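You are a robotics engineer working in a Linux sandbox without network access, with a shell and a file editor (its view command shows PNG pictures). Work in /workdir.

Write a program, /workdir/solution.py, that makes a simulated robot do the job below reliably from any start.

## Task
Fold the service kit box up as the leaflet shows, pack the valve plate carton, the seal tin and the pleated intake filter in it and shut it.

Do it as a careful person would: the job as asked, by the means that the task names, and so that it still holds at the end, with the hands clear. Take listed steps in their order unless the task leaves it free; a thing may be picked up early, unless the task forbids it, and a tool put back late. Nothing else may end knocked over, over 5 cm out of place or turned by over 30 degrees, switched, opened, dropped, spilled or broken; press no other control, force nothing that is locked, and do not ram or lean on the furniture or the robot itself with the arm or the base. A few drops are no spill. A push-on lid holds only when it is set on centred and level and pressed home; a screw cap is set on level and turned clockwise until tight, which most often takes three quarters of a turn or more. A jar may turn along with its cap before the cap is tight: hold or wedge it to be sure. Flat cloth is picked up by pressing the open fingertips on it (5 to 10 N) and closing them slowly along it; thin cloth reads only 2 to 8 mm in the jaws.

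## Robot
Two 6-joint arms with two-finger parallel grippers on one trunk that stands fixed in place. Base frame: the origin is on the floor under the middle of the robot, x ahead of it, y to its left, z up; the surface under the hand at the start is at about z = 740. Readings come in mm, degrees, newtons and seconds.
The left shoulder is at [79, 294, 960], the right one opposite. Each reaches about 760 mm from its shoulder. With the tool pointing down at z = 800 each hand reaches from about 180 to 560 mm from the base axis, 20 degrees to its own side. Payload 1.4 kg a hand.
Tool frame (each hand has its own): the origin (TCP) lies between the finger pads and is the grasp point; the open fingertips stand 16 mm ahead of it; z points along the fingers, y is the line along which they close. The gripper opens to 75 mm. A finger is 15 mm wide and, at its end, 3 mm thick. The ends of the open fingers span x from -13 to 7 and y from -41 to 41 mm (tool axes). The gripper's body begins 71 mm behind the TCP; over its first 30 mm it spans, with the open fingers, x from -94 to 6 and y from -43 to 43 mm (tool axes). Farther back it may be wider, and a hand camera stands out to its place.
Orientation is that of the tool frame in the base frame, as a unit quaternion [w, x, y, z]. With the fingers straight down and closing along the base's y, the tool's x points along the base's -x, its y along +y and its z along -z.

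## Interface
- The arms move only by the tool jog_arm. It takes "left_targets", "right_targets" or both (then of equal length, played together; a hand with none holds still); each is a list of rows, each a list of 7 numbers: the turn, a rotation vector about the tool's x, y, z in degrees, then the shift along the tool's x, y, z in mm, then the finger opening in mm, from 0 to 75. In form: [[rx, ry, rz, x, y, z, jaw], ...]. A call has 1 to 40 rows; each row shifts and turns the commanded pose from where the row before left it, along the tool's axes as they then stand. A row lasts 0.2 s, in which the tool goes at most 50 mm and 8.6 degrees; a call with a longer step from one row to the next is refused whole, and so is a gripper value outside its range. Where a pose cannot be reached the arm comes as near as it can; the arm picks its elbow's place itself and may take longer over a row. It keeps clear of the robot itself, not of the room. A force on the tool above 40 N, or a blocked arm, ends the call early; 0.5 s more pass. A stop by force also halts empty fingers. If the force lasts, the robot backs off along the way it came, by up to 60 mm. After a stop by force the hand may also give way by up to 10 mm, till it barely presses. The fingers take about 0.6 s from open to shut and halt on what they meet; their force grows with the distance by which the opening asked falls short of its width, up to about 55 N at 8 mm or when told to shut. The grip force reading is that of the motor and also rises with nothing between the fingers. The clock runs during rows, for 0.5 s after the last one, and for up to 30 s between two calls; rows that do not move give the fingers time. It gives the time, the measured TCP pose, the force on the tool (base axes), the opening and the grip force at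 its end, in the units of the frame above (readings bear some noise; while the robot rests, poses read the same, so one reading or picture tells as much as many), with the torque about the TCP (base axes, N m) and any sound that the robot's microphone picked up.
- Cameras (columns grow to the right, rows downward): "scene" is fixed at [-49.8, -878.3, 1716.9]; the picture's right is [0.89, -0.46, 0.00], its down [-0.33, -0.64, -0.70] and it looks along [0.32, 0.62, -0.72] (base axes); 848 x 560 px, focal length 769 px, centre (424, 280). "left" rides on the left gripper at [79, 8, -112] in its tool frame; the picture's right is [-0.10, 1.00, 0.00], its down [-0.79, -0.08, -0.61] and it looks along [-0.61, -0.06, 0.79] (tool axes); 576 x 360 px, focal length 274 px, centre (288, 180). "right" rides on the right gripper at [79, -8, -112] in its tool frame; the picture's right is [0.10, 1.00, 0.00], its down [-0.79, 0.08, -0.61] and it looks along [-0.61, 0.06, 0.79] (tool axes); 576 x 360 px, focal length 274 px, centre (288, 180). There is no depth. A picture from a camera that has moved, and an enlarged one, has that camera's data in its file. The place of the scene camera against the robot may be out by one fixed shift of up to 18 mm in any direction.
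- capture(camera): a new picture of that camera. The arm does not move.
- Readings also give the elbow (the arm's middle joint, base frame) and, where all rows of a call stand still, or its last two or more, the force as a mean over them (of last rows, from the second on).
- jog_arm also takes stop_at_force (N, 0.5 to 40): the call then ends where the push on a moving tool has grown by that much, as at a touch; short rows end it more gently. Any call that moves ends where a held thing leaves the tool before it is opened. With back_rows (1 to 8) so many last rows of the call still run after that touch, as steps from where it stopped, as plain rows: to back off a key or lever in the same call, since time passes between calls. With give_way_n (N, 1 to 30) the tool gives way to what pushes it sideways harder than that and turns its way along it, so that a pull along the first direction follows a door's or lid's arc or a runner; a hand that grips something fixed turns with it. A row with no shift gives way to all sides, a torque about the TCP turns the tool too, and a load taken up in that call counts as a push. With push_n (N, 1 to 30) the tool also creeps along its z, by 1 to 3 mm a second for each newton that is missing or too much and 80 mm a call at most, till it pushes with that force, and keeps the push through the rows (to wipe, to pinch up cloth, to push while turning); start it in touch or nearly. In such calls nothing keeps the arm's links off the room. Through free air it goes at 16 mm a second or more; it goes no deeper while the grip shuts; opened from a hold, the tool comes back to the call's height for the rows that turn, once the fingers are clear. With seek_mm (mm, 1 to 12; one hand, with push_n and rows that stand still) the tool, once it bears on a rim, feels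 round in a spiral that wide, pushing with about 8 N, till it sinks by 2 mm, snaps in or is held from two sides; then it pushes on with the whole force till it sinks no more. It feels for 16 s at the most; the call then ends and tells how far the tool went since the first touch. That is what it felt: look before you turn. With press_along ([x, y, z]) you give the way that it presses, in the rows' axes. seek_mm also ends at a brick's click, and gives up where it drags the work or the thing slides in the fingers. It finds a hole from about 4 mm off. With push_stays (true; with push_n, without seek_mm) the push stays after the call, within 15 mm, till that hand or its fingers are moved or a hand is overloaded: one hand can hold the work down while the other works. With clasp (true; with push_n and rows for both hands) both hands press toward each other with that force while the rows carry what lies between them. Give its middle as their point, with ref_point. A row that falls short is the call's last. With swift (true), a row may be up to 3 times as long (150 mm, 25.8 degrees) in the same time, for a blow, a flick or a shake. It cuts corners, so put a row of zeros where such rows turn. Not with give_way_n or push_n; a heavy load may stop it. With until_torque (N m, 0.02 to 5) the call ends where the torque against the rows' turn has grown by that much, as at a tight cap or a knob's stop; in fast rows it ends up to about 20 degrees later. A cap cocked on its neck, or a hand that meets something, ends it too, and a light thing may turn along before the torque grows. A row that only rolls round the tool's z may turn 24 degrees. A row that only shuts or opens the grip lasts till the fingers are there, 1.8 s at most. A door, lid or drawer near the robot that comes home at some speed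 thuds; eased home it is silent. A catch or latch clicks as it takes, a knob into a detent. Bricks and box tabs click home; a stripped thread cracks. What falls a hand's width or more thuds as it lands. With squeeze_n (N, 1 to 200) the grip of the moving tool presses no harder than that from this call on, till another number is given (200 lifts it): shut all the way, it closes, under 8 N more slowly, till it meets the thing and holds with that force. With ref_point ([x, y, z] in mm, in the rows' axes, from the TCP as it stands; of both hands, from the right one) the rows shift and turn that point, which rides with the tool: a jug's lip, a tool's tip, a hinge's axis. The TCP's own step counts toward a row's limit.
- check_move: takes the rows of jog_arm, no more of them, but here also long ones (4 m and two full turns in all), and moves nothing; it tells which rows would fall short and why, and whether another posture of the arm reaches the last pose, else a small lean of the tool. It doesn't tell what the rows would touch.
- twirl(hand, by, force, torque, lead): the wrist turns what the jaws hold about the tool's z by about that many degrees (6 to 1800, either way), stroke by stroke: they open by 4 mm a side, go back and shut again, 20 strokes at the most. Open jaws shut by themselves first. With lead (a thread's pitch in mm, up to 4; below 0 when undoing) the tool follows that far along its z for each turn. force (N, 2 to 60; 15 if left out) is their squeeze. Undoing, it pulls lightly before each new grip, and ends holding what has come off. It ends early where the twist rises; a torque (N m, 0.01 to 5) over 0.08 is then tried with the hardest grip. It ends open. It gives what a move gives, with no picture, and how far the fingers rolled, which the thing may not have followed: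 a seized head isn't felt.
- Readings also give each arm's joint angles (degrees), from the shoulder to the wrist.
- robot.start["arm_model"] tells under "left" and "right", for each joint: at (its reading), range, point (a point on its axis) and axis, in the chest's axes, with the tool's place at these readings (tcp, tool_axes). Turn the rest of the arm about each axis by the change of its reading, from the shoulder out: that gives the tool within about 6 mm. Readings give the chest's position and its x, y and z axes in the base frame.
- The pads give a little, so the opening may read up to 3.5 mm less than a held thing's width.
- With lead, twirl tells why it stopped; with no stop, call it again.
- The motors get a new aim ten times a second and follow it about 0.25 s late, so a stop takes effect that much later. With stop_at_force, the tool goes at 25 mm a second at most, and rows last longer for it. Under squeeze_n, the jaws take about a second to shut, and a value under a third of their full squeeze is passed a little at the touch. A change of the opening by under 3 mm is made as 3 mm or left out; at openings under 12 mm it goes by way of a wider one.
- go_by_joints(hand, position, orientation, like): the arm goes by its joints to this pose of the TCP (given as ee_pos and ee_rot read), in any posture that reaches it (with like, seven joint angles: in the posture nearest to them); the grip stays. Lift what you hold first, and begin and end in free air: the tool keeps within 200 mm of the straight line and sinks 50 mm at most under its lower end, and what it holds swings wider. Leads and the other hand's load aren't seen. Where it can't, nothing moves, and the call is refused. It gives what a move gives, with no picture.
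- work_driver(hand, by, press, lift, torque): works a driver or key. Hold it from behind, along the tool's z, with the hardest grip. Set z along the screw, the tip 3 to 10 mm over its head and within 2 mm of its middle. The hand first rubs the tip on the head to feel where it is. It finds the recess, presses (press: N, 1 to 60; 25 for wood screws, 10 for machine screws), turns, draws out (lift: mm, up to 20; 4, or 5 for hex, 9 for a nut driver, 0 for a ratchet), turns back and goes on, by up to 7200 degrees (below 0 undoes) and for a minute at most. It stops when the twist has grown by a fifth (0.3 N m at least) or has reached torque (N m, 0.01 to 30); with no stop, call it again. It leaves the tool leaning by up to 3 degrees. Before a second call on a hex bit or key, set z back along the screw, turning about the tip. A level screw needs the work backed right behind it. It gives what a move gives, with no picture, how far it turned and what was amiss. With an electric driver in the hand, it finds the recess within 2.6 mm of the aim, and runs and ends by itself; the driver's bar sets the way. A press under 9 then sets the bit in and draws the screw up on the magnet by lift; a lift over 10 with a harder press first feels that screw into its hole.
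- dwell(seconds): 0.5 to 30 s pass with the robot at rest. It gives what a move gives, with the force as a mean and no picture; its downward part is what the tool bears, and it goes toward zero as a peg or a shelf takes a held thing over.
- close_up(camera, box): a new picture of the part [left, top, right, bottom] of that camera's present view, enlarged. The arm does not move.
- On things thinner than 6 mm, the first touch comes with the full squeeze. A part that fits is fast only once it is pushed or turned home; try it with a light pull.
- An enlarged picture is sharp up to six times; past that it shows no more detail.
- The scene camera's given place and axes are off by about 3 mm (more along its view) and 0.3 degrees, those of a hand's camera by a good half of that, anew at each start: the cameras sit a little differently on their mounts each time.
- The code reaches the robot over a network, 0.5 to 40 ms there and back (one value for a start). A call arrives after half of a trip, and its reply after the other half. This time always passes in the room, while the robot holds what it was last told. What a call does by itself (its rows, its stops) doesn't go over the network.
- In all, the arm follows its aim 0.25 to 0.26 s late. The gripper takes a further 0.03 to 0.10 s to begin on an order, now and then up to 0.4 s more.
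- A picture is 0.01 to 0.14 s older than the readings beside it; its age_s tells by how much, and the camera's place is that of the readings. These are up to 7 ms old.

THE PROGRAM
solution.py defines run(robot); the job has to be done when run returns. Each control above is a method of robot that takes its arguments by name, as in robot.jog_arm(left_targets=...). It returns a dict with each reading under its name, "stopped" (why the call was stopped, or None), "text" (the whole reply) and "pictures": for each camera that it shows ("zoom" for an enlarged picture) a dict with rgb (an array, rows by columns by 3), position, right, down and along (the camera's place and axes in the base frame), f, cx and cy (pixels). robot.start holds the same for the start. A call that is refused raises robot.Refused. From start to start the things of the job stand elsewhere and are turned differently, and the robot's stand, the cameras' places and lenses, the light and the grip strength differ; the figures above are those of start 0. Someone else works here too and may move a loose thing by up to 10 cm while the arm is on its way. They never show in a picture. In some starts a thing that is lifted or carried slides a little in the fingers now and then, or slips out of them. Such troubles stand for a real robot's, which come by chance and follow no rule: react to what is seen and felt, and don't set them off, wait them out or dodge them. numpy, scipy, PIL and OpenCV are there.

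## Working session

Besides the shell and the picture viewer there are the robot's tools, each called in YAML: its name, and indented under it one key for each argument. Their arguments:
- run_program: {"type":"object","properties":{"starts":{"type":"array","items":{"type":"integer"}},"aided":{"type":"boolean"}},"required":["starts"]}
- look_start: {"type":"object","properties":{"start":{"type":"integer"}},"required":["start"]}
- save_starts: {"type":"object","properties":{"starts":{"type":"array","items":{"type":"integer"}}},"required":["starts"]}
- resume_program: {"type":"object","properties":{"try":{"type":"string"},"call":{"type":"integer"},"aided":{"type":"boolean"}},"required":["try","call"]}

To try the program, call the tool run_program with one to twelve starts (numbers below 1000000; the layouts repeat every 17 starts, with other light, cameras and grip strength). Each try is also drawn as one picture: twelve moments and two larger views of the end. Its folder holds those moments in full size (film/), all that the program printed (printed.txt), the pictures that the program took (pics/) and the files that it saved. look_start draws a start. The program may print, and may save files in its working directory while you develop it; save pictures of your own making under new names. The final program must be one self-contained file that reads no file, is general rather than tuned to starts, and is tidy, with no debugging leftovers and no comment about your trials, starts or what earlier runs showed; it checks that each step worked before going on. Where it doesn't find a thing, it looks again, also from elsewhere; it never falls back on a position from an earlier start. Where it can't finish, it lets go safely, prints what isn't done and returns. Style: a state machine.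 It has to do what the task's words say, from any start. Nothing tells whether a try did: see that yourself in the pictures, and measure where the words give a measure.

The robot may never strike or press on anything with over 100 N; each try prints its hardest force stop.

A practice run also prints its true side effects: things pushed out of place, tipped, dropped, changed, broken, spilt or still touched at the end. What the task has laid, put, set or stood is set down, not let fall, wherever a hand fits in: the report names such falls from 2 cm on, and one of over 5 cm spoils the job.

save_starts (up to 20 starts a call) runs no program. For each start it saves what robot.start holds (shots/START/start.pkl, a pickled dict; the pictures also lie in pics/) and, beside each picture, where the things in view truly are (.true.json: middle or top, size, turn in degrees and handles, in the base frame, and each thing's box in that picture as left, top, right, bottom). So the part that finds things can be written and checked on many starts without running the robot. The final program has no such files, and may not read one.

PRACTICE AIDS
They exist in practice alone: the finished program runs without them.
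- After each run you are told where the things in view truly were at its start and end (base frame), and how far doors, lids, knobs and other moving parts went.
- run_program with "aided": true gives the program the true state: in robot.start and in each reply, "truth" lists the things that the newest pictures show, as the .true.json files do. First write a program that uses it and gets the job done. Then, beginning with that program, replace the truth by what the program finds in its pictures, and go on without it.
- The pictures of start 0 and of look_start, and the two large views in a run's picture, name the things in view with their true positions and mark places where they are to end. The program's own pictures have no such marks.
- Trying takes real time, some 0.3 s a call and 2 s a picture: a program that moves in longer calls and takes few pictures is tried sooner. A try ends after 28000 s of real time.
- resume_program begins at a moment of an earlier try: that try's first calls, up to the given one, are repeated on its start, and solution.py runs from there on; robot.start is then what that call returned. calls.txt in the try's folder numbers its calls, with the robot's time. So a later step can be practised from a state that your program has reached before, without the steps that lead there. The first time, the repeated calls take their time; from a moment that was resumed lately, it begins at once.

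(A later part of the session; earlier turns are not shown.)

```bash
cd /workdir; wc -l src/*.py; cat src/p3.py
```

```text
  229 src/p1.py
  407 src/p2.py
  302 src/p3.py
  208 src/p4.py
  691 src/p5.py
 1837 total


# ---------------------------------------------------------------- motion

def opposite(hand):
    return HANDS[1 - HANDS.index(hand)]


class Way:
    """A way point: the tool's pose, the point of it that works, its push and the jaws' opening."""

    WRIST, CAMERA = np.array([-44, 0, -170]), np.array([79, 0, -112])
    RIM = along_outline([(6, 46), (-94, 46), (-94, -46), (6, -46), (6, 46)], 10)[0]
    BODY = np.vstack([RIM + [0, 0, -71], RIM + [0, 0, -105], CAMERA + 25 * np.r_[np.eye(3), -np.eye(3)]])

    def __init__(self, tool, point=TIP, push=(0, 0, 0), jaw=None):
        self.tool, self.jaw = tool, jaw
        self.point, self.push = np.array(point, float), np.array(push, float)

    @property
    def spot(self):
        return apply(self.tool, self.point)

    def moved(self, motion):
        return Way(motion @ self.tool, self.point, self.push, self.jaw)

    def raised(self, height):
        return self.moved(pose(np.eye(3), [0, 0, height]))

    def room(self, points):
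        """How far the hand's body and camera are from these points."""
        return cdist(apply(self.tool, self.BODY), points).min()

    def room_from(self, other):
        """How far the hand is from one at another way point; the robot keeps the wrists apart."""
        wrists = norm(apply(self.tool, self.WRIST) - apply(other.tool, self.WRIST))
        return min(self.room(apply(other.tool, self.BODY)), wrists - 160)


class Arm:
    """One soft arm: what it reads, what it was told and what it takes to get it somewhere."""

    STIFFNESS = np.array([80, 80, 80, 10, 10, 10])  # N m per radian
    GIVE = 0.6  # mm per N that the readings run ahead of a loaded fingertip
    # the balls (x, y, z, radius) that the robot keeps off its stand
    BULK = np.array([(*Way.WRIST, 60), (*Way.CAMERA, 30), (-44, 75, -86, 15), (-44, -75, -86, 15)])

    def __init__(self, start, hand):
        self.hand, self.chain = hand, Chain(start, hand)
        self.read(start)
        self.told(self.reading, 75)
        self.halt()
        self.lost = False  # after a stop, the robot's command is known only roughly
        self.last_seen, self.errors, self.point = self.joints, np.zeros(6), TIP
        self.mount = self.lens = inverse(self.reading) @ Picture(hand, start['pictures'][hand]).read
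        self.sense = np.zeros(6)  # which way each joint moved last
        self.friction = np.array([[0.25, 1.3, 0.3, 0.4, 0.55, 0.6], [0.25, 1.2, 1.1, 0.4, 0.55, 0.6]])

    def read(self, reply):
        w, x, y, z = reply[f'{self.hand}_ee_rot']
        self.reading = pose(Rotation.from_quat([x, y, z, w]).as_matrix(), reply[f'{self.hand}_ee_pos'])
        joints = np.array(reply[f'{self.hand}_joint angles'])[Chain.MOVING]
        self.joints, self.gap = self.chain.solve(self.reading, joints)[0], reply[f'{self.hand}_finger_gap']
        self.force = norm(reply[f'{self.hand}_force'])

    def told(self, tool, jaw):
        self.command, self.jaw = tool, jaw
        self.sent = self.chain.solve(tool, self.joints)[0]

    def halt(self):
        self.wanted, self.push = self.joints, np.zeros(3)

    def tool(self, joints):
        return self.chain.forward(joints + self.errors)

    def way(self, push=(0, 0, 0), jaw=None):
        """The way point that the arm is aiming at, with another push or opening."""
        return Way(self.tool(self.wanted), self.point, push, jaw)

    @property
    def spot(self):
        """Where the working point truly is."""
        return apply(self.tool(self.joints), self.point) - self.GIVE * self.push

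    def solve(self, tool, near=None):
        if near is None:
            x, y, _ = tool[:3, 3] - self.chain.points[0]
            near = np.array([slope(y, x), 35, 75, 60, 90, 0])
        return self.chain.solve(tool, near, self.errors)

    def reach(self, tool, near=None):
        joints, miss = self.solve(tool, near)
        require(miss < 8, f'the {self.hand} hand cannot reach {tool[:3, 3].round()}')
        return joints

    def ease(self, *ways):
        """The least room, roughly in degrees, to a joint's limit, full stretch or the stand."""
        room = [25]
        for way in ways:
            joints, miss = self.solve(way.tool)
            room += [*(joints - self.chain.low - miss), *(self.chain.high - joints - miss),
                     joints[2] - 25 - miss]
            for tool in (way.tool, self.chain.forward(joints + self.load(joints, way.point, way.push))):
                x, y, z = apply(tool, self.BULK[:, :3]).T
                beyond = np.maximum([x - 158, abs(y) - 436, abs(z - 848) - 23], 0)
                room += list((np.linalg.norm(beyond, axis=0) - self.BULK[:, 3]) / 2)
        return min(room)

    def jacobian(self, joints, point):
        tool, jacobian = self.chain.links(joints + self.errors)
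        return jacobian[:3] + np.cross(jacobian[3:].T, tool[:3, :3] @ point).T

    def load(self, joints, point, push):
        """How far the command has to lead the joints to exert a push; too long a lead stops a call."""
        lead = push @ self.jacobian(joints, point) / 1000 / self.STIFFNESS
        return np.degrees(lead) * min(1, 135 / (norm(self.jacobian(joints, np.zeros(3)) @ lead) + 1))

    def order(self, joints, point, push):
        """The command that brings the joints there against their friction, and exerts the push."""
        self.sense = np.clip(self.sense + 5 * (joints - self.wanted), -1, 1)
        self.wanted, self.point, self.push = joints, point, push
        drag = (self.friction[0] * (self.sense + 1) + self.friction[1] * (self.sense - 1)) / 2
        aims = joints + self.load(joints, point, push) + drag
        return self.chain.forward(np.clip(aims, self.chain.low + 0.5, self.chain.high - 0.5))

    def learn_friction(self, before):
        """After a free move: how far each joint that moved has stayed behind its command."""
        lag, went = self.sent - self.joints, self.joints - before
        for i, most in enumerate([1.2, 2.2, 2.2, 1.2, 1.2, 1.2]):
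            if abs(went[i]) > 0.3 and self.sense[i] == np.sign(went[i]) and abs(lag[i]) < most:
                side = int(went[i] < 0)
                self.friction[side, i] += 0.4 * (lag[i] * self.sense[i] - self.friction[side, i])


class Rig:
    """Moves both arms through way points."""

    FORCE = 34  # pushes are kept to this reading, well short of the one that stops a call

    def __init__(self, robot):
        self.robot = robot
        self.arms = {hand: Arm(robot.start, hand) for hand in HANDS}
        self.clicks = 0  # how many have been heard

    def call(self, name, **arguments):
        try:
            reply = getattr(self.robot, name)(**arguments)
        except self.robot.Refused as refusal:
            raise Trouble(str(refusal))
        self.clicks += ''.join(re.findall('heard:.*', reply['text'])).count('click')
        if 'left_ee_pos' in reply:
            for arm in self.arms.values():
                arm.read(reply)
        return reply

    def picture(self, hand):
        return Picture(hand, self.call('capture', camera=hand)['pictures'][hand])

    def wait(self, seconds):
        self.call('dwell', seconds=seconds)

    def move(self, plan, speed=25, swing=6, rest=0, **options):
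        """Go through each hand's way points, by at most speed mm and swing degrees a row."""
        arms = {hand: self.arms[hand] for hand in plan}
        last = {hand: arm.way(arm.push, arm.jaw) for hand, arm in arms.items()}
        joints, path = {hand: arm.wanted for hand, arm in arms.items()}, []
        for i in range(max(map(len, plan.values()))):
            ways = {hand: copy.copy(ways[min(i, len(ways) - 1)]) for hand, ways in plan.items()}
            count = 1
            for hand, way in ways.items():
                way.jaw = last[hand].jaw if way.jaw is None else way.jaw
                most = max(12, norm(arms[hand].push) + self.FORCE - arms[hand].force)
                way.push = way.push * min(1, most / (norm(way.push) + 1e-6))
                count = max(count, norm((way.tool - last[hand].tool)[:3, 3]) / speed,
                            norm(turn_between(last[hand].tool, way.tool)) / swing,
                            norm(way.push - last[hand].push) / 5)
            for t in np.linspace(0, 1, math.ceil(count - 1e-6) + 1)[1:]:
                path.append({})
                for hand, way in ways.items():
                    was = last[hand]
                    joints[hand] = arms[hand].reach(blend(was.tool, way.tool, t), joints[hand])
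                    jaw = was.jaw + t * (way.jaw - was.jaw) if was.jaw and way.jaw else way.jaw
                    path[-1][hand] = joints[hand], way.point, was.push + t * (way.push - was.push), jaw
            last = ways
        goals = [{hand: (arms[hand].order(*aim), jaw) for hand, (*aim, jaw) in step.items()}
                 for step in path]
        self.play(goals + goals[-1:] * rest, rest > 1, **options)

    def grip(self, hand, jaw, squeeze=200):
        self.play([{hand: (self.arms[hand].command, jaw)}], squeeze_n=squeeze)
        return self.arms[hand].gap

    def settle(self, hand):
        """Nudge the joints that friction holds short of their aims."""
        arm = self.arms[hand]
        for _ in range(3):
            if norm(arm.spot - arm.way().spot) < 1.5:
                return
            error = arm.wanted - arm.joints
            sense, off = np.sign(error), abs(error) > [0.08, 0.08, 0.08, 0.15, 0.15, 0.4]
            friction = np.where(error > 0, *arm.friction)
            stuck = (arm.sent - arm.joints) * sense > friction - 0.2
            aims = np.where(stuck, arm.sent + np.clip(error, -1, 1), arm.wanted + sense * friction)
            arm.sense = np.where(off, sense, arm.sense)
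            self.play([{hand: (arm.chain.forward(np.where(off, aims, arm.sent)), arm.jaw)}] * 2, True)

    def track(self, hand, way, most=12, tries=1, tolerance=2):
        """Go to a way point under an unknown load: what the tool falls short by adds to its push."""
        arm = self.arms[hand]
        for i in range(tries):
            miss, jacobian = arm.way().spot - arm.spot, arm.jacobian(arm.wanted, arm.point)
            if i and norm(miss) < tolerance:
                return
            push = arm.push + 0.7 * np.linalg.solve(jacobian / arm.STIFFNESS @ jacobian.T / 1000, miss)
            push *= min(1, most / (norm(push) + 1e-6))
            self.move({hand: [Way(way.tool, way.point, push, way.jaw)]}, speed=6, swing=5)

    def rows(self, goals):
        """The goals, with more in between where a step would be too long for one row."""
        rows, last = [], {hand: (self.arms[hand].command, None) for hand in goals[0]}
        for goal in goals:
            count = max(max(norm((tool - last[hand][0])[:3, 3]) / 49,
                            norm(turn_between(last[hand][0], tool)) / 8.5, 1)
                        for hand, (tool, _) in goal.items())
            rows += [{hand: (blend(last[hand][0], tool, t), jaw) for hand, (tool, jaw) in goal.items()}
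                     for t in np.linspace(0, 1, math.ceil(count) + 1)[1:]]
            last = goal
        return rows

    def jog(self, rows, **options):
        """One call of jog_arm. Returns how many rows were done, and why the next one was not."""
        for hand in rows[0]:
            tools = [self.arms[hand].command] + [row[hand][0] for row in rows]
            options[f'{hand}_targets'] = [
                np.r_[turn_between(a, b), (inverse(a) @ b)[:3, 3], np.clip(row[hand][1], 0, 75)].tolist()
                for a, b, row in zip(tools, tools[1:], rows)]
        reply = self.call('jog_arm', **options)
        short = re.search(r'\w+ hand out of reach.*', reply['text'])
        stop = reply['stopped'] or short and short[0]
        at = re.search(r'row (\d+)', stop or '')
        row = min(int(at[1]), len(rows)) if at else len(rows)
        for hand, arm in self.arms.items():
            tool, jaw = rows[row - 1].get(hand, (arm.command, arm.jaw))
            if reply['stopped']:
                tool, arm.lost = arm.reading, True
            elif short := re.search(f'{hand} hand out of reach.*?short by ([0-9.]+)', reply['text']):
                last = rows[row - 2][hand][0] if row > 1 else arm.command
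                part = float(short[1]) / (norm((tool - last)[:3, 3]) + 0.1)
                tool, arm.lost = blend(tool, last, min(part, 1)), True
            arm.told(tool, jaw)
        return row - bool(stop), stop

    def anchor(self, hand):
        """In free air: give the command outright if it is not known."""
        arm = self.arms[hand]
        if arm.lost:
            like = np.zeros(7)
            like[Chain.MOVING] = arm.sent
            turned = np.roll(Rotation.from_matrix(arm.command[:3, :3]).as_quat(), 1)
            with contextlib.suppress(Trouble):
                self.call('go_by_joints', hand=hand, position=arm.command[:3, 3].tolist(),
                          orientation=turned.tolist(), like=like.tolist())
                arm.lost = False

    def play(self, goals, learn=False, **options):
        """Command the goals, each {hand: (pose, opening)}, and go on after harmless stops."""
        before, stops = {hand: self.arms[hand].joints for hand in goals[0]}, 0
        while goals:
            rows = self.rows(goals)
            pushing = {hand: (arm.command, arm.jaw) for hand, arm in self.arms.items() if arm.push.any()}
            hard = any(norm(self.arms[hand].push) > 9 for hand in before)
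            done, stop = self.jog(rows[:4 if hard else 40], **options)  # a long, hard push reads as a block
            goals, stops = rows[done:], stops + bool(stop)
            if stop and (stops > 3 or not self.remedy(stop, list(before))):
                for hand in before:
                    self.arms[hand].halt()
                raise Trouble(stop)
            if stop and pushing and 'other arm' not in stop:
                goals = self.resumed([{**pushing, **row} for row in rows], done, pushing)
        for hand, joints in before.items():
            if learn and not self.arms[hand].push.any():
                self.arms[hand].learn_friction(joints)

    def resumed(self, rows, done, pushing):
        """The rows still to do, led by some that slowly build up the pushes which a stop took off."""
        last = rows[done - 1] if done else {**rows[0], **pushing}
        return [{hand: (blend(self.arms[hand].reading, tool, t), jaw) for hand, (tool, jaw) in last.items()}
                for t in np.linspace(0, 1, 9)[1:]] + rows[done:]

    def remedy(self, stop, hands):
        """Whether the rows can go on: the touch was meant or harmless, or room has been made."""
        if 'held thing left' in stop:
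            return self.arms[re.search('left|right', stop)[0]].jaw > 5
        if 'force' in stop or 'blocked' in stop:
            return all(norm(self.arms[hand].push) > 8 for hand in hands)
        if 'other arm' not in stop or len(hands) > 1:
            return False
        arm, other = self.arms[hands[0]], self.arms[opposite(hands[0])]
        away = apply(other.reading, Way.WRIST) - apply(arm.reading, Way.WRIST)
        way, lean = other.way(other.push), 6 * unit(np.cross([0, 0, 1], away))
        self.move({other.hand: [way.moved(about(way.spot, lean))]}, swing=3)
        return True
```

```bash
cd /workdir; cat src/p4.py
```

```text
# ---------------------------------------------------------------- basic moves at the bench

# Where shut fingers hold the card down. The hand leans to its own side and tilts toward the robot,
# and its camera rolls from the robot's side toward its own.
Hold = collections.namedtuple('Hold', 'x y lean tilt roll', defaults=(0, 0))


class Bench:
    """What is known of the things on the table, and the basic moves among them."""

    # where a hand surveys from: x, y to its own side, lean, how far it looks to its own side
    OUTLOOKS = [(255, 230, 4, 0), (360, 230, 12, 0), (300, 160, 6, 50), (330, 330, 14, 0),
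                (400, 410, 12, 50), (400, 410, 12, -70)]
    GRID = np.dstack([*np.meshgrid(np.arange(150, 700, 10), np.arange(-700, 701, 10)),
                      np.full((141, 55), TABLE)])

    def __init__(self, robot):
        self.rig = Rig(robot)
        self.arms = self.rig.arms
        self.belief = Belief(self.arms)
        self.items, self.packed, self.surveyed = {}, set(), False
        self.bare = np.zeros(self.GRID.shape[:2], bool)  # where the mat has been seen
        self.doing = dict.fromkeys(HANDS)  # 'parked', or how that hand holds the card down
        self.near = 1  # the sign of the box's x that faces the robot
        self.front, self.rear = HANDS  # the hands on the side of the front wall and of the lid

    def own_side(self, hand):
        return 1 if hand == self.rear else -1

    def way(self, spot, lean=(0, 0), camera=None, push=(0, 0, 0), jaw=None, finger=None, gap=None,
            frame=None):
        """A way point in the box's frame, or in another.

        The hand's top leans toward +x and +y by lean, and its camera stands toward camera, else
        toward the robot. At spot is the fingertip on the side of finger, else the middle of both.
        """
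        frame = self.belief.box if frame is None else frame
        z = -unit([*np.tan(np.radians(lean)), 1])
        y = unit(np.cross(z, [*((self.near, 0) if camera is None else camera), 0]))
        axes, point = np.column_stack([np.cross(y, z), y, z]), TIP
        if finger is not None:
            point = TIP + [0, np.sign(y[:2] @ finger) * (jaw if gap is None else gap) / 2, 0]
        return Way(frame @ pose(axes, spot - axes @ point), point, frame[:3, :3] @ push, jaw)

    def upright(self, x, y, z, lean=0, yaw=0):
        return self.way([x, y, z], (-lean, 0), (-cos(yaw), -sin(yaw)), jaw=75, frame=on_table(0, 0, 0))

    def go(self, hand, *ways, **options):
        self.doing[hand] = None
        self.rig.move({hand: ways}, **options)

    def card_points(self):
        frames = panel_frames(self.belief.angles)
        return np.vstack([apply(self.belief.box @ frames[name], EDGES[name][0]) for name in PANELS])

    def cleared(self, arm, joints, card, jaw=None):
        """The way point at these joints, raised clear of the box, the items and the stand."""
        tool = arm.tool(joints)
        tips = apply(tool, [TIP + [0, 37, 0], TIP - [0, 37, 0]])
        away = np.linalg.norm(card[:, :2] - tips.mean(0)[:2], axis=1)
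        height = max(TABLE + np.interp(tool[0, 3], [260, 300], [75, 45]),
                     (card[:, 2] + 22 - np.maximum(away - 80, 0)).max())
        tool[2, 3] += max(0, height - tips[:, 2].min())
        return Way(arm.tool(arm.solve(tool, joints)[0]), jaw=jaw)

    def fly(self, hand, way, rest=2, speed=40):
        """Up, across by the joints and down to a way point."""
        arm, card = self.arms[hand], self.card_points()
        first, last = arm.wanted, arm.reach(way.tool)
        between = np.linspace(first, last, 2 + int(abs(last - first).max() / 9))[1:]
        path = [self.cleared(arm, joints, card, way.jaw) for joints in between]
        unload = [arm.way()] if arm.push.any() else []
        self.go(hand, *unload, self.cleared(arm, first, card), *path, way, speed=speed, swing=8.4,
                rest=rest)
        self.rig.anchor(hand)

    def park(self, hand):
        if self.doing[hand] != 'parked':
            self.fly(hand, self.upright(290, 380 if hand == 'left' else -380, 170), rest=0)
            self.doing[hand] = 'parked'

    def look(self, hand):
        """Bring the belief up to date; if the box is not recognised, look from higher up."""
        if not self.belief.update(self.rig.picture(hand)):
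            way = self.arms[hand].way()
            self.go(hand, way.raised(90), rest=2)
            require(self.belief.update(self.rig.picture(hand)), 'the box is not to be seen')
            self.go(hand, way, rest=2)

    def hover(self, hand, way):
        """Fly to a way point by the box and look, till the hand is there by what it sees."""
        for _ in range(3):
            box = self.belief.box
            self.fly(hand, way)
            self.look(hand)
            way = way.moved(self.belief.box @ inverse(box))
            require(norm((self.belief.box - box)[:3, 3]) < 35, 'the box has moved')
            if norm(way.spot - self.arms[hand].spot) < 12:
                return
        raise Trouble(f'the {hand} hand does not get to the box')

    def holding_way(self, hand, hold, z, force=0):
        side = self.own_side(hand)
        lean = np.array([self.near * hold.tilt, side * hold.lean])
        return self.way([hold.x, hold.y, z], lean, (self.near * cos(hold.roll), side * sin(hold.roll)),
                        -force * np.r_[lean / 140, 1], 0)

    def hold(self, hand, hold, force=20):
        """Hold the card down with shut fingers."""
        if self.doing[hand] != hold:
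            self.hover(hand, self.holding_way(hand, hold, 75))
            self.go(hand, self.holding_way(hand, hold, 24), speed=20, rest=2)
            self.rig.settle(hand)
            self.go(hand, *[self.holding_way(hand, hold, 3, f) for f in (0, 6)], speed=4, rest=1)
            self.go(hand, self.holding_way(hand, hold, 3, force))
            self.doing[hand] = hold

    def approach(self, hand, way, hold=None):
        """Bring a hand to a way point, with the other holding the card down, or else parked."""
        other = opposite(hand)
        if hold is None or self.doing[other] != hold:
            self.park(other)
            if hold:
                self.fly(hand, way, rest=0)
                self.hold(other, hold)
        self.hover(hand, way)

    def survey(self):
        """Look over the table with both hands till the box and all loose items are found."""
        first = not self.belief.found
        pictures = [Picture(hand, self.rig.robot.start['pictures'][hand]) for hand in HANDS * first]
        for hand in HANDS * (not first):
            self.park(hand)
        self.items, seen, looked = {}, set(), []
        for i, (x, y, lean, yaw) in enumerate(self.OUTLOOKS):
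            self.doing = dict.fromkeys(HANDS)
            with contextlib.suppress(Trouble):
                self.rig.move({'left': [self.upright(x, y, 250, lean, yaw)],
                               'right': [self.upright(x, -y, 250, lean, -yaw)]}, 45, 8, rest=2)
            pictures += [self.rig.picture(hand) for hand in HANDS]
            if i == 0:
                continue
            for arm in self.arms.values() if first and i == 1 else ():
                arm.lens = true_mount(arm.mount, [p for p in pictures if p.hand == arm.hand])
            seen |= {picture.hand for picture in pictures if self.belief.update(picture, not first)}
            looked, pictures = looked + pictures, []
            if len(seen) == 2 and self.find_items(looked):
                break
        require(len(seen) == 2, 'the box is not to be seen')
        if not self.surveyed and cos(self.belief.place[2]) > 0:
            self.near, self.front, self.rear = -1, 'right', 'left'
        self.surveyed = True
        if len(self.items) + len(self.packed) < len(ITEMS):
            self.approach(self.rear, self.way([20 * self.near, 20, 150], jaw=75))
            looked.append(self.rig.picture(self.rear))
            self.belief.update(looked[-1])
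            self.find_items(looked)

    def in_box(self, place):
        x, y, _ = apply(inverse(self.belief.box), [*place[:2], TABLE])
        return abs(x) < 85 and abs(y) < 70

    def on_lid(self, place):
        """Whether a place is on the lid or back wall; such places are given as if those lay flat."""
        x, y, _ = apply(inverse(self.belief.box), [*place[:2], TABLE])
        return abs(x) < 85 and 70 <= y < 252

    @property
    def lid_motion(self):
        box = self.belief.box
        return box @ panel_frames(self.belief.angles)['back'] @ pose(np.eye(3), [0, 0, CARD]) @ inverse(box)

    def sightings(self, picture, name):
        camera, picture.camera = picture.camera, inverse(self.lid_motion) @ picture.camera
        raised = [seen for seen in picture.sightings(name) if self.on_lid(seen[0])]
        picture.camera = camera
        return raised or [seen for seen in picture.sightings(name) if not self.on_lid(seen[0])]

    def find_items(self, pictures):
        """Note where the mat is bare and where the loose items lie. Returns whether all were seen."""
        sightings = {name: [] for name in ITEMS if name not in self.packed}
        for picture in pictures:
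            picture.camera = self.belief.camera(picture, self.belief.state)
            self.bare |= picture.from_above(picture.mat, self.GRID) > 0.5
            for name, seen in sightings.items():
                seen += self.sightings(picture, name)
        self.items = {name: max(seen, key=lambda sighting: sighting[1])[0]
                      for name, seen in sightings.items() if seen}
        return len(self.items) == len(sightings)


class Station:
    """Way points across the crease of a side, a wing or the flap: r outward from it, z upward."""

    def __init__(self, bench, hand, name, along, lean=0):
        _, point, axis, outline = PANELS[name]
        self.bench, self.out = bench, np.array([-axis[1], axis[0]])
        self.origin = point * abs(self.out) + along * np.abs(axis)
        self.width = ((outline - self.origin) @ self.out).max()
        self.camera = np.array([bench.near, 0] if name == 'flap' else [0, bench.own_side(hand)])
        self.lean = lean * self.camera

    def way(self, r, z, tilt, finger, jaw, push=(0, 0), gap=None):
        """The hand's top tilts outward; finger is 1 for the outer tip, -1 the inner, 0 between."""
        return self.bench.way([*(self.origin + r * self.out), z], self.lean + tilt * self.out,
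                              self.camera, [*(push[0] * self.out), push[1]], jaw, finger * self.out, gap)
```

```bash
cd /workdir; sed -n 1,360p src/p5.py
```

```text
# ---------------------------------------------------------------- the job

class Job(Bench):
    """The state machine: each state does one step, and the next is chosen by what is then known."""

    # the room that folding takes, in the box's frame
    ROOM = both_halves([(100, -215), (150, -135), (150, 250), (70, 315)])
    SLOTS = {'carton': (33, 2), 'tin': (-36, 30), 'filter': (-36, -28)}  # x toward the robot
    LEANS = 15, 25, 0, -12, -25, 38  # of a hand that takes an item, toward its camera
    BOX_LEANS = LEANS[:2]  # those that fit into the box
    FLAT = 8  # a panel under this angle leaves no room for a fingertip
    # kind: where along its crease, the hand's lean, tilt and opening, bend so far, enough at rest
    FOLDS = {'side': (42, 15, 6, 75, 124, 76), 'wing': (212, 24, 6, 36, 165, 92),
             'flap': (0, 0, 18, 36, 90, 45)}
    PRY_AT = {'side': 55, 'wing': 200, 'flap': 0}

    def __init__(self, robot):
        super().__init__(robot)
        self.put_back = None  # sets down what a hand has lifted

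    @property
    def seated(self):
        """Whether both tabs of the double wall have clicked home."""
        return self.rig.clicks >= 2

    def next_state(self):
        """The next step and its arguments, or None when all is done."""
        if not self.surveyed:
            return self.survey,
        angle = self.belief.angles
        if self.packed or self.seated and angle['back'] > 17:
            for name in ITEMS:
                if name in self.items:
                    if self.in_box(self.items[name]):
                        return self.note_packed, name
                    return self.pack if self.handy(name, self.items[name], 5) else self.move_aside, name
                if name not in self.packed:
                    return self.survey,
            return None if angle['back'] > 82 and angle['lid'] > 84 else (self.shut,)
        for name, place in self.items.items():
            if self.clearance(name, place) < 0:
                return self.move_aside, name
        low = [name for name in ('side+', 'side-') if angle[name] < self.FOLDS['side'][-1]]
        if len(low) < 2 and not self.at_home(bool(low) or self.seated):
            return self.drag, *self.easiest_drag({'side+', 'side-'} - set(low))
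        if low:
            name, hand = self.easiest_side(low)
            return self.pry if angle[name] < self.FLAT else self.fold, name, hand
        for end, enough in (('back', 82), ('front', 70)):
            for sign in (-self.near, self.near):
                if angle[signed(f'{end} ear', sign)] < enough:
                    return self.turn_ear, end, sign
        if not self.seated:
            if angle['inner'] > 12 or angle['front'] > 30:
                return self.seat if angle['front'] > 80 and angle['inner'] > 70 else self.roll,
            return self.hook if angle['top'] > 35 else self.curl if angle['front'] > 10 else self.rock,
        names = signed('wing', self.near), signed('wing', -self.near), 'flap'
        for name in names:
            if angle[name] < self.FLAT:
                return self.pry, name, self.rear
        for name in names:
            if angle[name] < self.FOLDS[name[:4]][-1]:
                return self.fold, name, self.rear
        return self.tip,

    def run(self):
        tries = collections.Counter()
        while state := self.next_state():
            step, *arguments = state
            tries[state] += 1
            if tries[state] > 7:
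                print('Not done: no success with', step.__name__, *arguments, '-', self.left_to_do())
                break
            try:
                step(*arguments)
            except Trouble as trouble:
                print(step.__name__, *arguments, 'failed:', trouble)
                self.recover()
        self.withdraw()

    def left_to_do(self):
        loose = [name for name in ITEMS if name not in self.packed]
        return 'the box is not shut' + (f'; not packed: {", ".join(loose)}' if loose else '')

    def withdraw(self):
        """Set down what is held, let go and take the hands away, last one that holds the card down."""
        put_back, self.put_back = self.put_back, None
        with contextlib.suppress(Trouble):
            if put_back:
                put_back()
        for hand in sorted(HANDS, key=lambda hand: self.doing[hand] is not None) * 2:
            with contextlib.suppress(Trouble):
                if self.doing[hand] is None:
                    arm = self.arms[hand]
                    self.go(hand, arm.way(jaw=min(75, arm.gap + 20)), rest=2, squeeze_n=200)
                self.park(hand)

    def recover(self):
        self.withdraw()
        self.belief.disturb(10, 4)
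        if self.seated:
            self.expect_locked()
        with contextlib.suppress(Trouble):
            self.survey()

    # ------------------------------------------------------------ the items

    def clearance(self, name, place):
        """How far an item there is from the room that the box takes, now and on its way home."""
        corners = [apply(on_table(*box), at_height(self.ROOM, 0)) for box in (self.belief.place, self.home)]
        room = cv2.convexHull(np.vstack(corners)[:, :2].astype('f4'))
        outline = apply(on_table(*place), at_height(ITEMS[name][0], 0))
        return -max(cv2.pointPolygonTest(room, (x, y), True) for x, y, _ in outline)

    def item_way(self, place, lean, z, jaw, push=0, back=0):
        """The hand at an item's place, with its camera toward the place's x."""
        frame = self.lid_motion @ on_table(*place) if self.on_lid(place) else on_table(*place)
        spot = [5 - 0.15 * lean + back * sin(lean), 0, z]
        return self.way(spot, (lean, 0), (1, 0), (0, 0, -push), jaw, frame=frame)

    def hand_for(self, name):
        return 'left' if self.items[name][1] > 0 else 'right'

    def easiest_grasp(self, name, place, hand, leans, any_turn=False):
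        """The ease, turned place and lean of the best grasp of an item at that place."""
        others = [other[:2] for key, other in self.items.items() if key != name]
        grasps = []
        for yaw in (0, 180, *(range(10, 360, 20) if any_turn or name != 'carton' else ())):
            turned = place + [0, 0, yaw]
            fingers = apply(on_table(*turned), [(-8, 43, 0), (-8, -43, 0)])[:, :2]
            room = min([norm(finger - other) - 35 for finger in fingers for other in others] + [25])
            for lean in leans:
                ways = [self.item_way(turned, lean, z, 75, back=back) for z, back in ((4, 0), (70, 0), (80, 55))]
                grasps.append((min(self.arms[hand].ease(*ways), room), turned, lean))
        return max(grasps, key=lambda grasp: grasp[0] - abs(grasp[2] - 15) / 3)

    def handy(self, name, place, least):
        """Whether an item there can be taken in a grasp that also fits into the box."""
        return self.easiest_grasp(name, place, self.hand_for(name), self.BOX_LEANS)[0] > least

    def sight(self, name, hand, place, lean, z):
        """Look at an item from just above a grasp, and note where it is."""
        self.fly(hand, self.item_way(place, lean, z, 75, back=z - 25))
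        picture = self.rig.picture(hand)
        self.belief.update(picture)
        seen = [found for found, _ in self.sightings(picture, name) if norm((found - place)[:2]) < 150]
        require(seen, f'the {name} is not where it was')
        self.items[name] = seen[0]

    def inspect(self, name):
        """Look at an item from close by. Returns the hand that does."""
        hand = self.hand_for(name)
        self.park(opposite(hand))
        self.sight(name, hand, *self.easiest_grasp(name, self.items[name], hand, self.LEANS, True)[1:], 80)
        return hand

    def pick(self, name, hand, leans):
        """Take an item up. Returns the hand's lean."""
        _, place, lean = self.easiest_grasp(name, self.items[name], hand, leans)
        for _ in range(3):
            self.sight(name, hand, place, lean, 45)
            error = self.items[name] - place
            error[2] = wrap(2 * error[2]) / 2 * (name == 'carton')
            place = place + error
            if norm(error[:2]) > 25 or abs(error[2]) > 15:
                _, place, lean = self.easiest_grasp(name, place, hand, leans)
            elif norm(error[:2]) < 10:
                break
        self.go(hand, self.item_way(place, lean, 32, 75), rest=2)
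        self.rig.settle(hand)
        self.go(hand, self.item_way(place, lean, 4, 75), speed=10, rest=1)
        gap = self.rig.grip(hand, 0, 15)
        require(abs(gap - ITEMS[name][2] + 2) < 6, f'the fingers missed the {name}')
        self.put_back = lambda: self.set_down(name, hand, place, lean)
        return lean

    def set_down(self, name, hand, place, lean):
        """Carry the item to a place on the table or in the box, lower it and let go."""
        arm, width, boxed = self.arms[hand], ITEMS[name][2], self.in_box(place)

        def way(z, jaw=0, push=0):
            return self.item_way(place, lean, z + CARD * boxed, jaw, push)

        require(arm.gap > width - 8, f'the {name} has slipped out')
        self.fly(hand, way(59 if boxed else 25), speed=28)
        self.rig.settle(hand)
        self.go(hand, way(12), speed=9)
        self.go(hand, way(2, push=3), speed=4, rest=1)
        require(arm.gap > width - 8, f'the {name} has slipped out')
        require(arm.spot[2] < way(28).spot[2], f'the {name} rests on something')
        self.put_back, jaw = None, arm.gap + 11
        self.rig.grip(hand, jaw)
        self.go(hand, way(30, jaw), way(72, jaw), speed=15)
        self.go(hand, way(88, 75), rest=2)

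    def free_places(self, name):
        """The nearest places on the bare mat that are clear of the box's room and the other items."""
        bare = cv2.morphologyEx(self.bare.astype('u1'), cv2.MORPH_CLOSE, np.ones((9, 9)))
        margin = 10 * cv2.distanceTransform(np.pad(bare, 1), cv2.DIST_L2, 3)[1:-1, 1:-1]
        others = [other[:2] for key, other in self.items.items() if key != name]
        places = [np.array([x, y, 0]) for x, y, _ in self.GRID[::2, ::2][margin[::2, ::2] >= 55] if x < 540]
        places = [place for place in places if self.clearance(name, place) > 18
                  and all(norm(other - place[:2]) > 90 for other in others)]
        return sorted(places, key=lambda place: norm((place - self.items[name])[:2]))[:50]

    def move_aside(self, name):
        """Move an item to a handy place outside the room that the folding takes."""
        hand = self.inspect(name)
        ease = {lean: self.easiest_grasp(name, self.items[name], hand, [lean])[0] for lean in self.LEANS}
        leans = sorted(self.LEANS, key=lambda lean: -min(ease[lean], 10))
        for lean, place in itertools.product(leans, self.free_places(name)):
            ease, place, _ = self.easiest_grasp(name, place, hand, [lean])
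            if ease > 8 and self.handy(name, place, 12):
                self.pick(name, hand, [lean])
                self.set_down(name, hand, place, lean)
                self.items[name] = place
                return
        raise Trouble(f'there is no free place for the {name}')

    def pack(self, name):
        hand, (x, y) = self.inspect(name), self.SLOTS[name]
        slot = pose(turn([0, 0, 90 * self.own_side(hand)]), [self.near * x, y, 0])
        lean = self.pick(name, hand, self.BOX_LEANS)
        self.hover(hand, self.item_way(place_of(self.belief.box @ slot), lean, 75, 0))
        self.set_down(name, hand, place_of(self.belief.box @ slot), lean)
        self.note_packed(name)
        self.look(hand)

    def note_packed(self, name):
        self.packed.add(name)
        del self.items[name]

    # ------------------------------------------------------------ sides, wings and flap

    def station(self, name, hand, prying=False):
        along, lean = (self.PRY_AT[name[:4]], 0) if prying else self.FOLDS[name[:4]][:2]
        return Station(self, hand, name, along * self.own_side(hand), lean)

    def easiest_hold(self, name, hand):
        """The ease and the way of holding the bottom down clear of a hand that folds a side."""
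        station, other = self.station(name, hand), opposite(hand)
        sweep = [station.way(r, z, 6, 1, 75) for r, z in ((45, 10), (20, 38), (-25, 30))]
        ears = [apply(self.belief.box @ panel_frames({name: angle})[name],
                      [(133 * station.out[0], y, 0) for y in range(-127, 128, 10)])
                for angle in range(70, 140, 10)]

        def ease(hold):
            way = self.holding_way(other, hold, 3, 20)
            room = min(*map(way.room_from, sweep), way.room(np.vstack(ears)))
            return min(self.arms[other].ease(way, self.holding_way(other, hold, 75)), room - 12, 7)

        holds = [Hold(x * self.near, y * self.own_side(other), lean, tilt, roll)
                 for roll in (0, 45) for y, lean in ((32, 26), (44, 26), (38, 35), (44, 44))
                 for tilt in (0, 12, -12, 24) for x in (8, 28)]
        hold = max(holds, key=ease)
        return ease(hold), hold

    def easiest_side(self, names):
        def ease(name, hand):
            flat, leaning = self.station(name, hand, True), self.station(name, hand)
            ways = [flat.way(-20, z, tilt, -1, 75) for z, tilt in ((3, 4), (25, 4), (3, -22))]
            ways += [leaning.way(r, z, 6, 1, 75) for r, z in ((60, 5), (60, 65), (-20, 27))]
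            return min(self.arms[hand].ease(*ways), self.easiest_hold(name, hand)[0])

        return max(itertools.product(names, (self.rear, self.front)), key=lambda pair: ease(*pair))

    def pry(self, name, hand):
        """Pinch between a panel's edge and the card behind its crease, and tip the edge up."""
        station, arm = self.station(name, hand, True), self.arms[hand]
        width, r = station.width, station.width + 6 - 75
        self.approach(hand, station.way(r, 25, 4, -1, 75))
        if self.belief.angles[name] >= self.FLAT:
            return
        self.go(hand, station.way(r, 9, 4, -1, 75), rest=2)
        self.rig.settle(hand)
        self.go(hand, *[station.way(r, 3, 4, -1, 75, (0, -f)) for f in (0, 5)], speed=3, rest=1)
        self.go(hand, station.way(r, 3, 4, -1, 75, (0, -12)))
        self.go(hand, station.way(r, 3, 3.5, -1, 75, (-4, -20)))
        self.belief.doubt({name: (0, 45)})
        self.rig.grip(hand, 0, 11)
        lifted = 0
        for angle in range(0, 36, 5):
            if arm.gap < width - 4:
                break
            out, up = width * cos(angle), width * sin(angle)
            r = min(0, out - math.sqrt(arm.gap ** 2 - up ** 2))
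            way = station.way(r, 3, -slope(up - 3, out - r), -1, 0, (-4, -25), arm.gap)
            if arm.solve(way.tool, arm.wanted)[1] > 4:
                break
            self.go(hand, way, squeeze_n=14)
            lifted = angle
        self.rig.wait(1)
        self.belief.expect({name: max(0, 0.6 * (lifted - 12))}, 6)
        self.belief.disturb(1.5, 0.7)
        self.go(hand, station.way(r - 5, 25, -6, -1, 75), squeeze_n=200)

    def fold(self, name, hand):
        """Bend a raised panel over till it stays up."""
        _, lean, tilt, jaw, stop, enough = self.FOLDS[name[:4]]
        station = self.station(name, hand)

        def way(r, z, push=(0, 0)):
            return station.way(r, z, tilt, 1, jaw, push)

        hold = self.easiest_hold(name, hand)[1] if 'side' in name else Hold(0, 152, 34)
        self.approach(hand, way(station.width + 5, 68), hold)
        for _ in range(2):
            angle = self.belief.angles[name]
            if not self.FLAT <= angle < enough:
                return
            self.stroke(name, hand, way, station.width, 3.5 + lean / 8, 70 if angle < 28 else stop)
            self.look(hand)

    def stroke(self, name, hand, way, width, low, stop):
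        """Lead a panel along its arc with one pad, never far ahead of where the pad has got to."""
        arm, first = self.arms[hand], min(self.belief.angles[name], 80)
        low = max(low, width * (sin(first) - 0.3))
        top = low + width * (1 - sin(first)) - 1.5

        def arc(angle, gain=1.0, reached=180):
            facing = min(angle, reached + 8)
            wound = np.interp(angle, [first, first / 0.65 + 5], [0.1, 1])
            moment = gain * wound * np.interp(angle, [90, 140], [190, 125])
            across = moment / np.interp(angle, [70, 92], [width, top])
            inward = np.interp(facing, [20, 45, 65, 85, 110, 130], [5, 3.5, 2, 0, 0, 1.5])
            inward *= 1 if first < 28 else wound
            push = turn([0, 0, facing])[:2, :2] @ [-inward, across]
            if angle < 90:
                return way(width * cos(angle), low + width * (sin(angle) - sin(first)), push)
            return way(top * cos(angle) + 1.5, top * sin(angle) + 1.5 + max(0, angle - 140) / 8, push)

        edge = width * cos(first)
        self.go(hand, way(edge + 12, 62), way(edge + 10, low + 20), rest=2)
        self.go(hand, way(edge + 8, low), speed=5, rest=2)
        self.rig.settle(hand)
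        self.belief.doubt({name: (0, 120)})
        self.go(hand, way(edge, low), arc(first), speed=4)
        angles = np.arange(first, 182, 3)
        path, reached, gain = np.array([arc(angle).spot for angle in angles]), first, 1
        for _ in range(14):
            self.go(hand, *[arc(min(reached + ahead, stop + 10, 180), gain, reached)
                            for ahead in (10, 20)], speed=6)
            was, reached = reached, angles[np.linalg.norm(path - arm.spot, axis=1).argmin()]
            gain = min(1.8, gain + 0.2) if reached < was + 8 else max(1, gain - 0.2)
            if reached >= stop or reached > stop - 16 and gain > 1.3:
                break
        rest = max(first, 0.65 * reached - 8 * (reached < 100))
        if 'side' in name and reached > 100:  # the longer a crease is held, the less it springs back
            self.go(hand, arc(136, 2), speed=6)
            self.rig.wait(12)
            rest = 81
        self.rig.wait(3 if reached > 100 else 1)
        self.belief.expect({name: rest}, 8)
        out = width * cos(rest) + 12
        self.go(hand, arm.way().raised(4), way(out, top + 3), way(out, 70), speed=15, rest=2)

    # ------------------------------------------------------------ moving the box
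```

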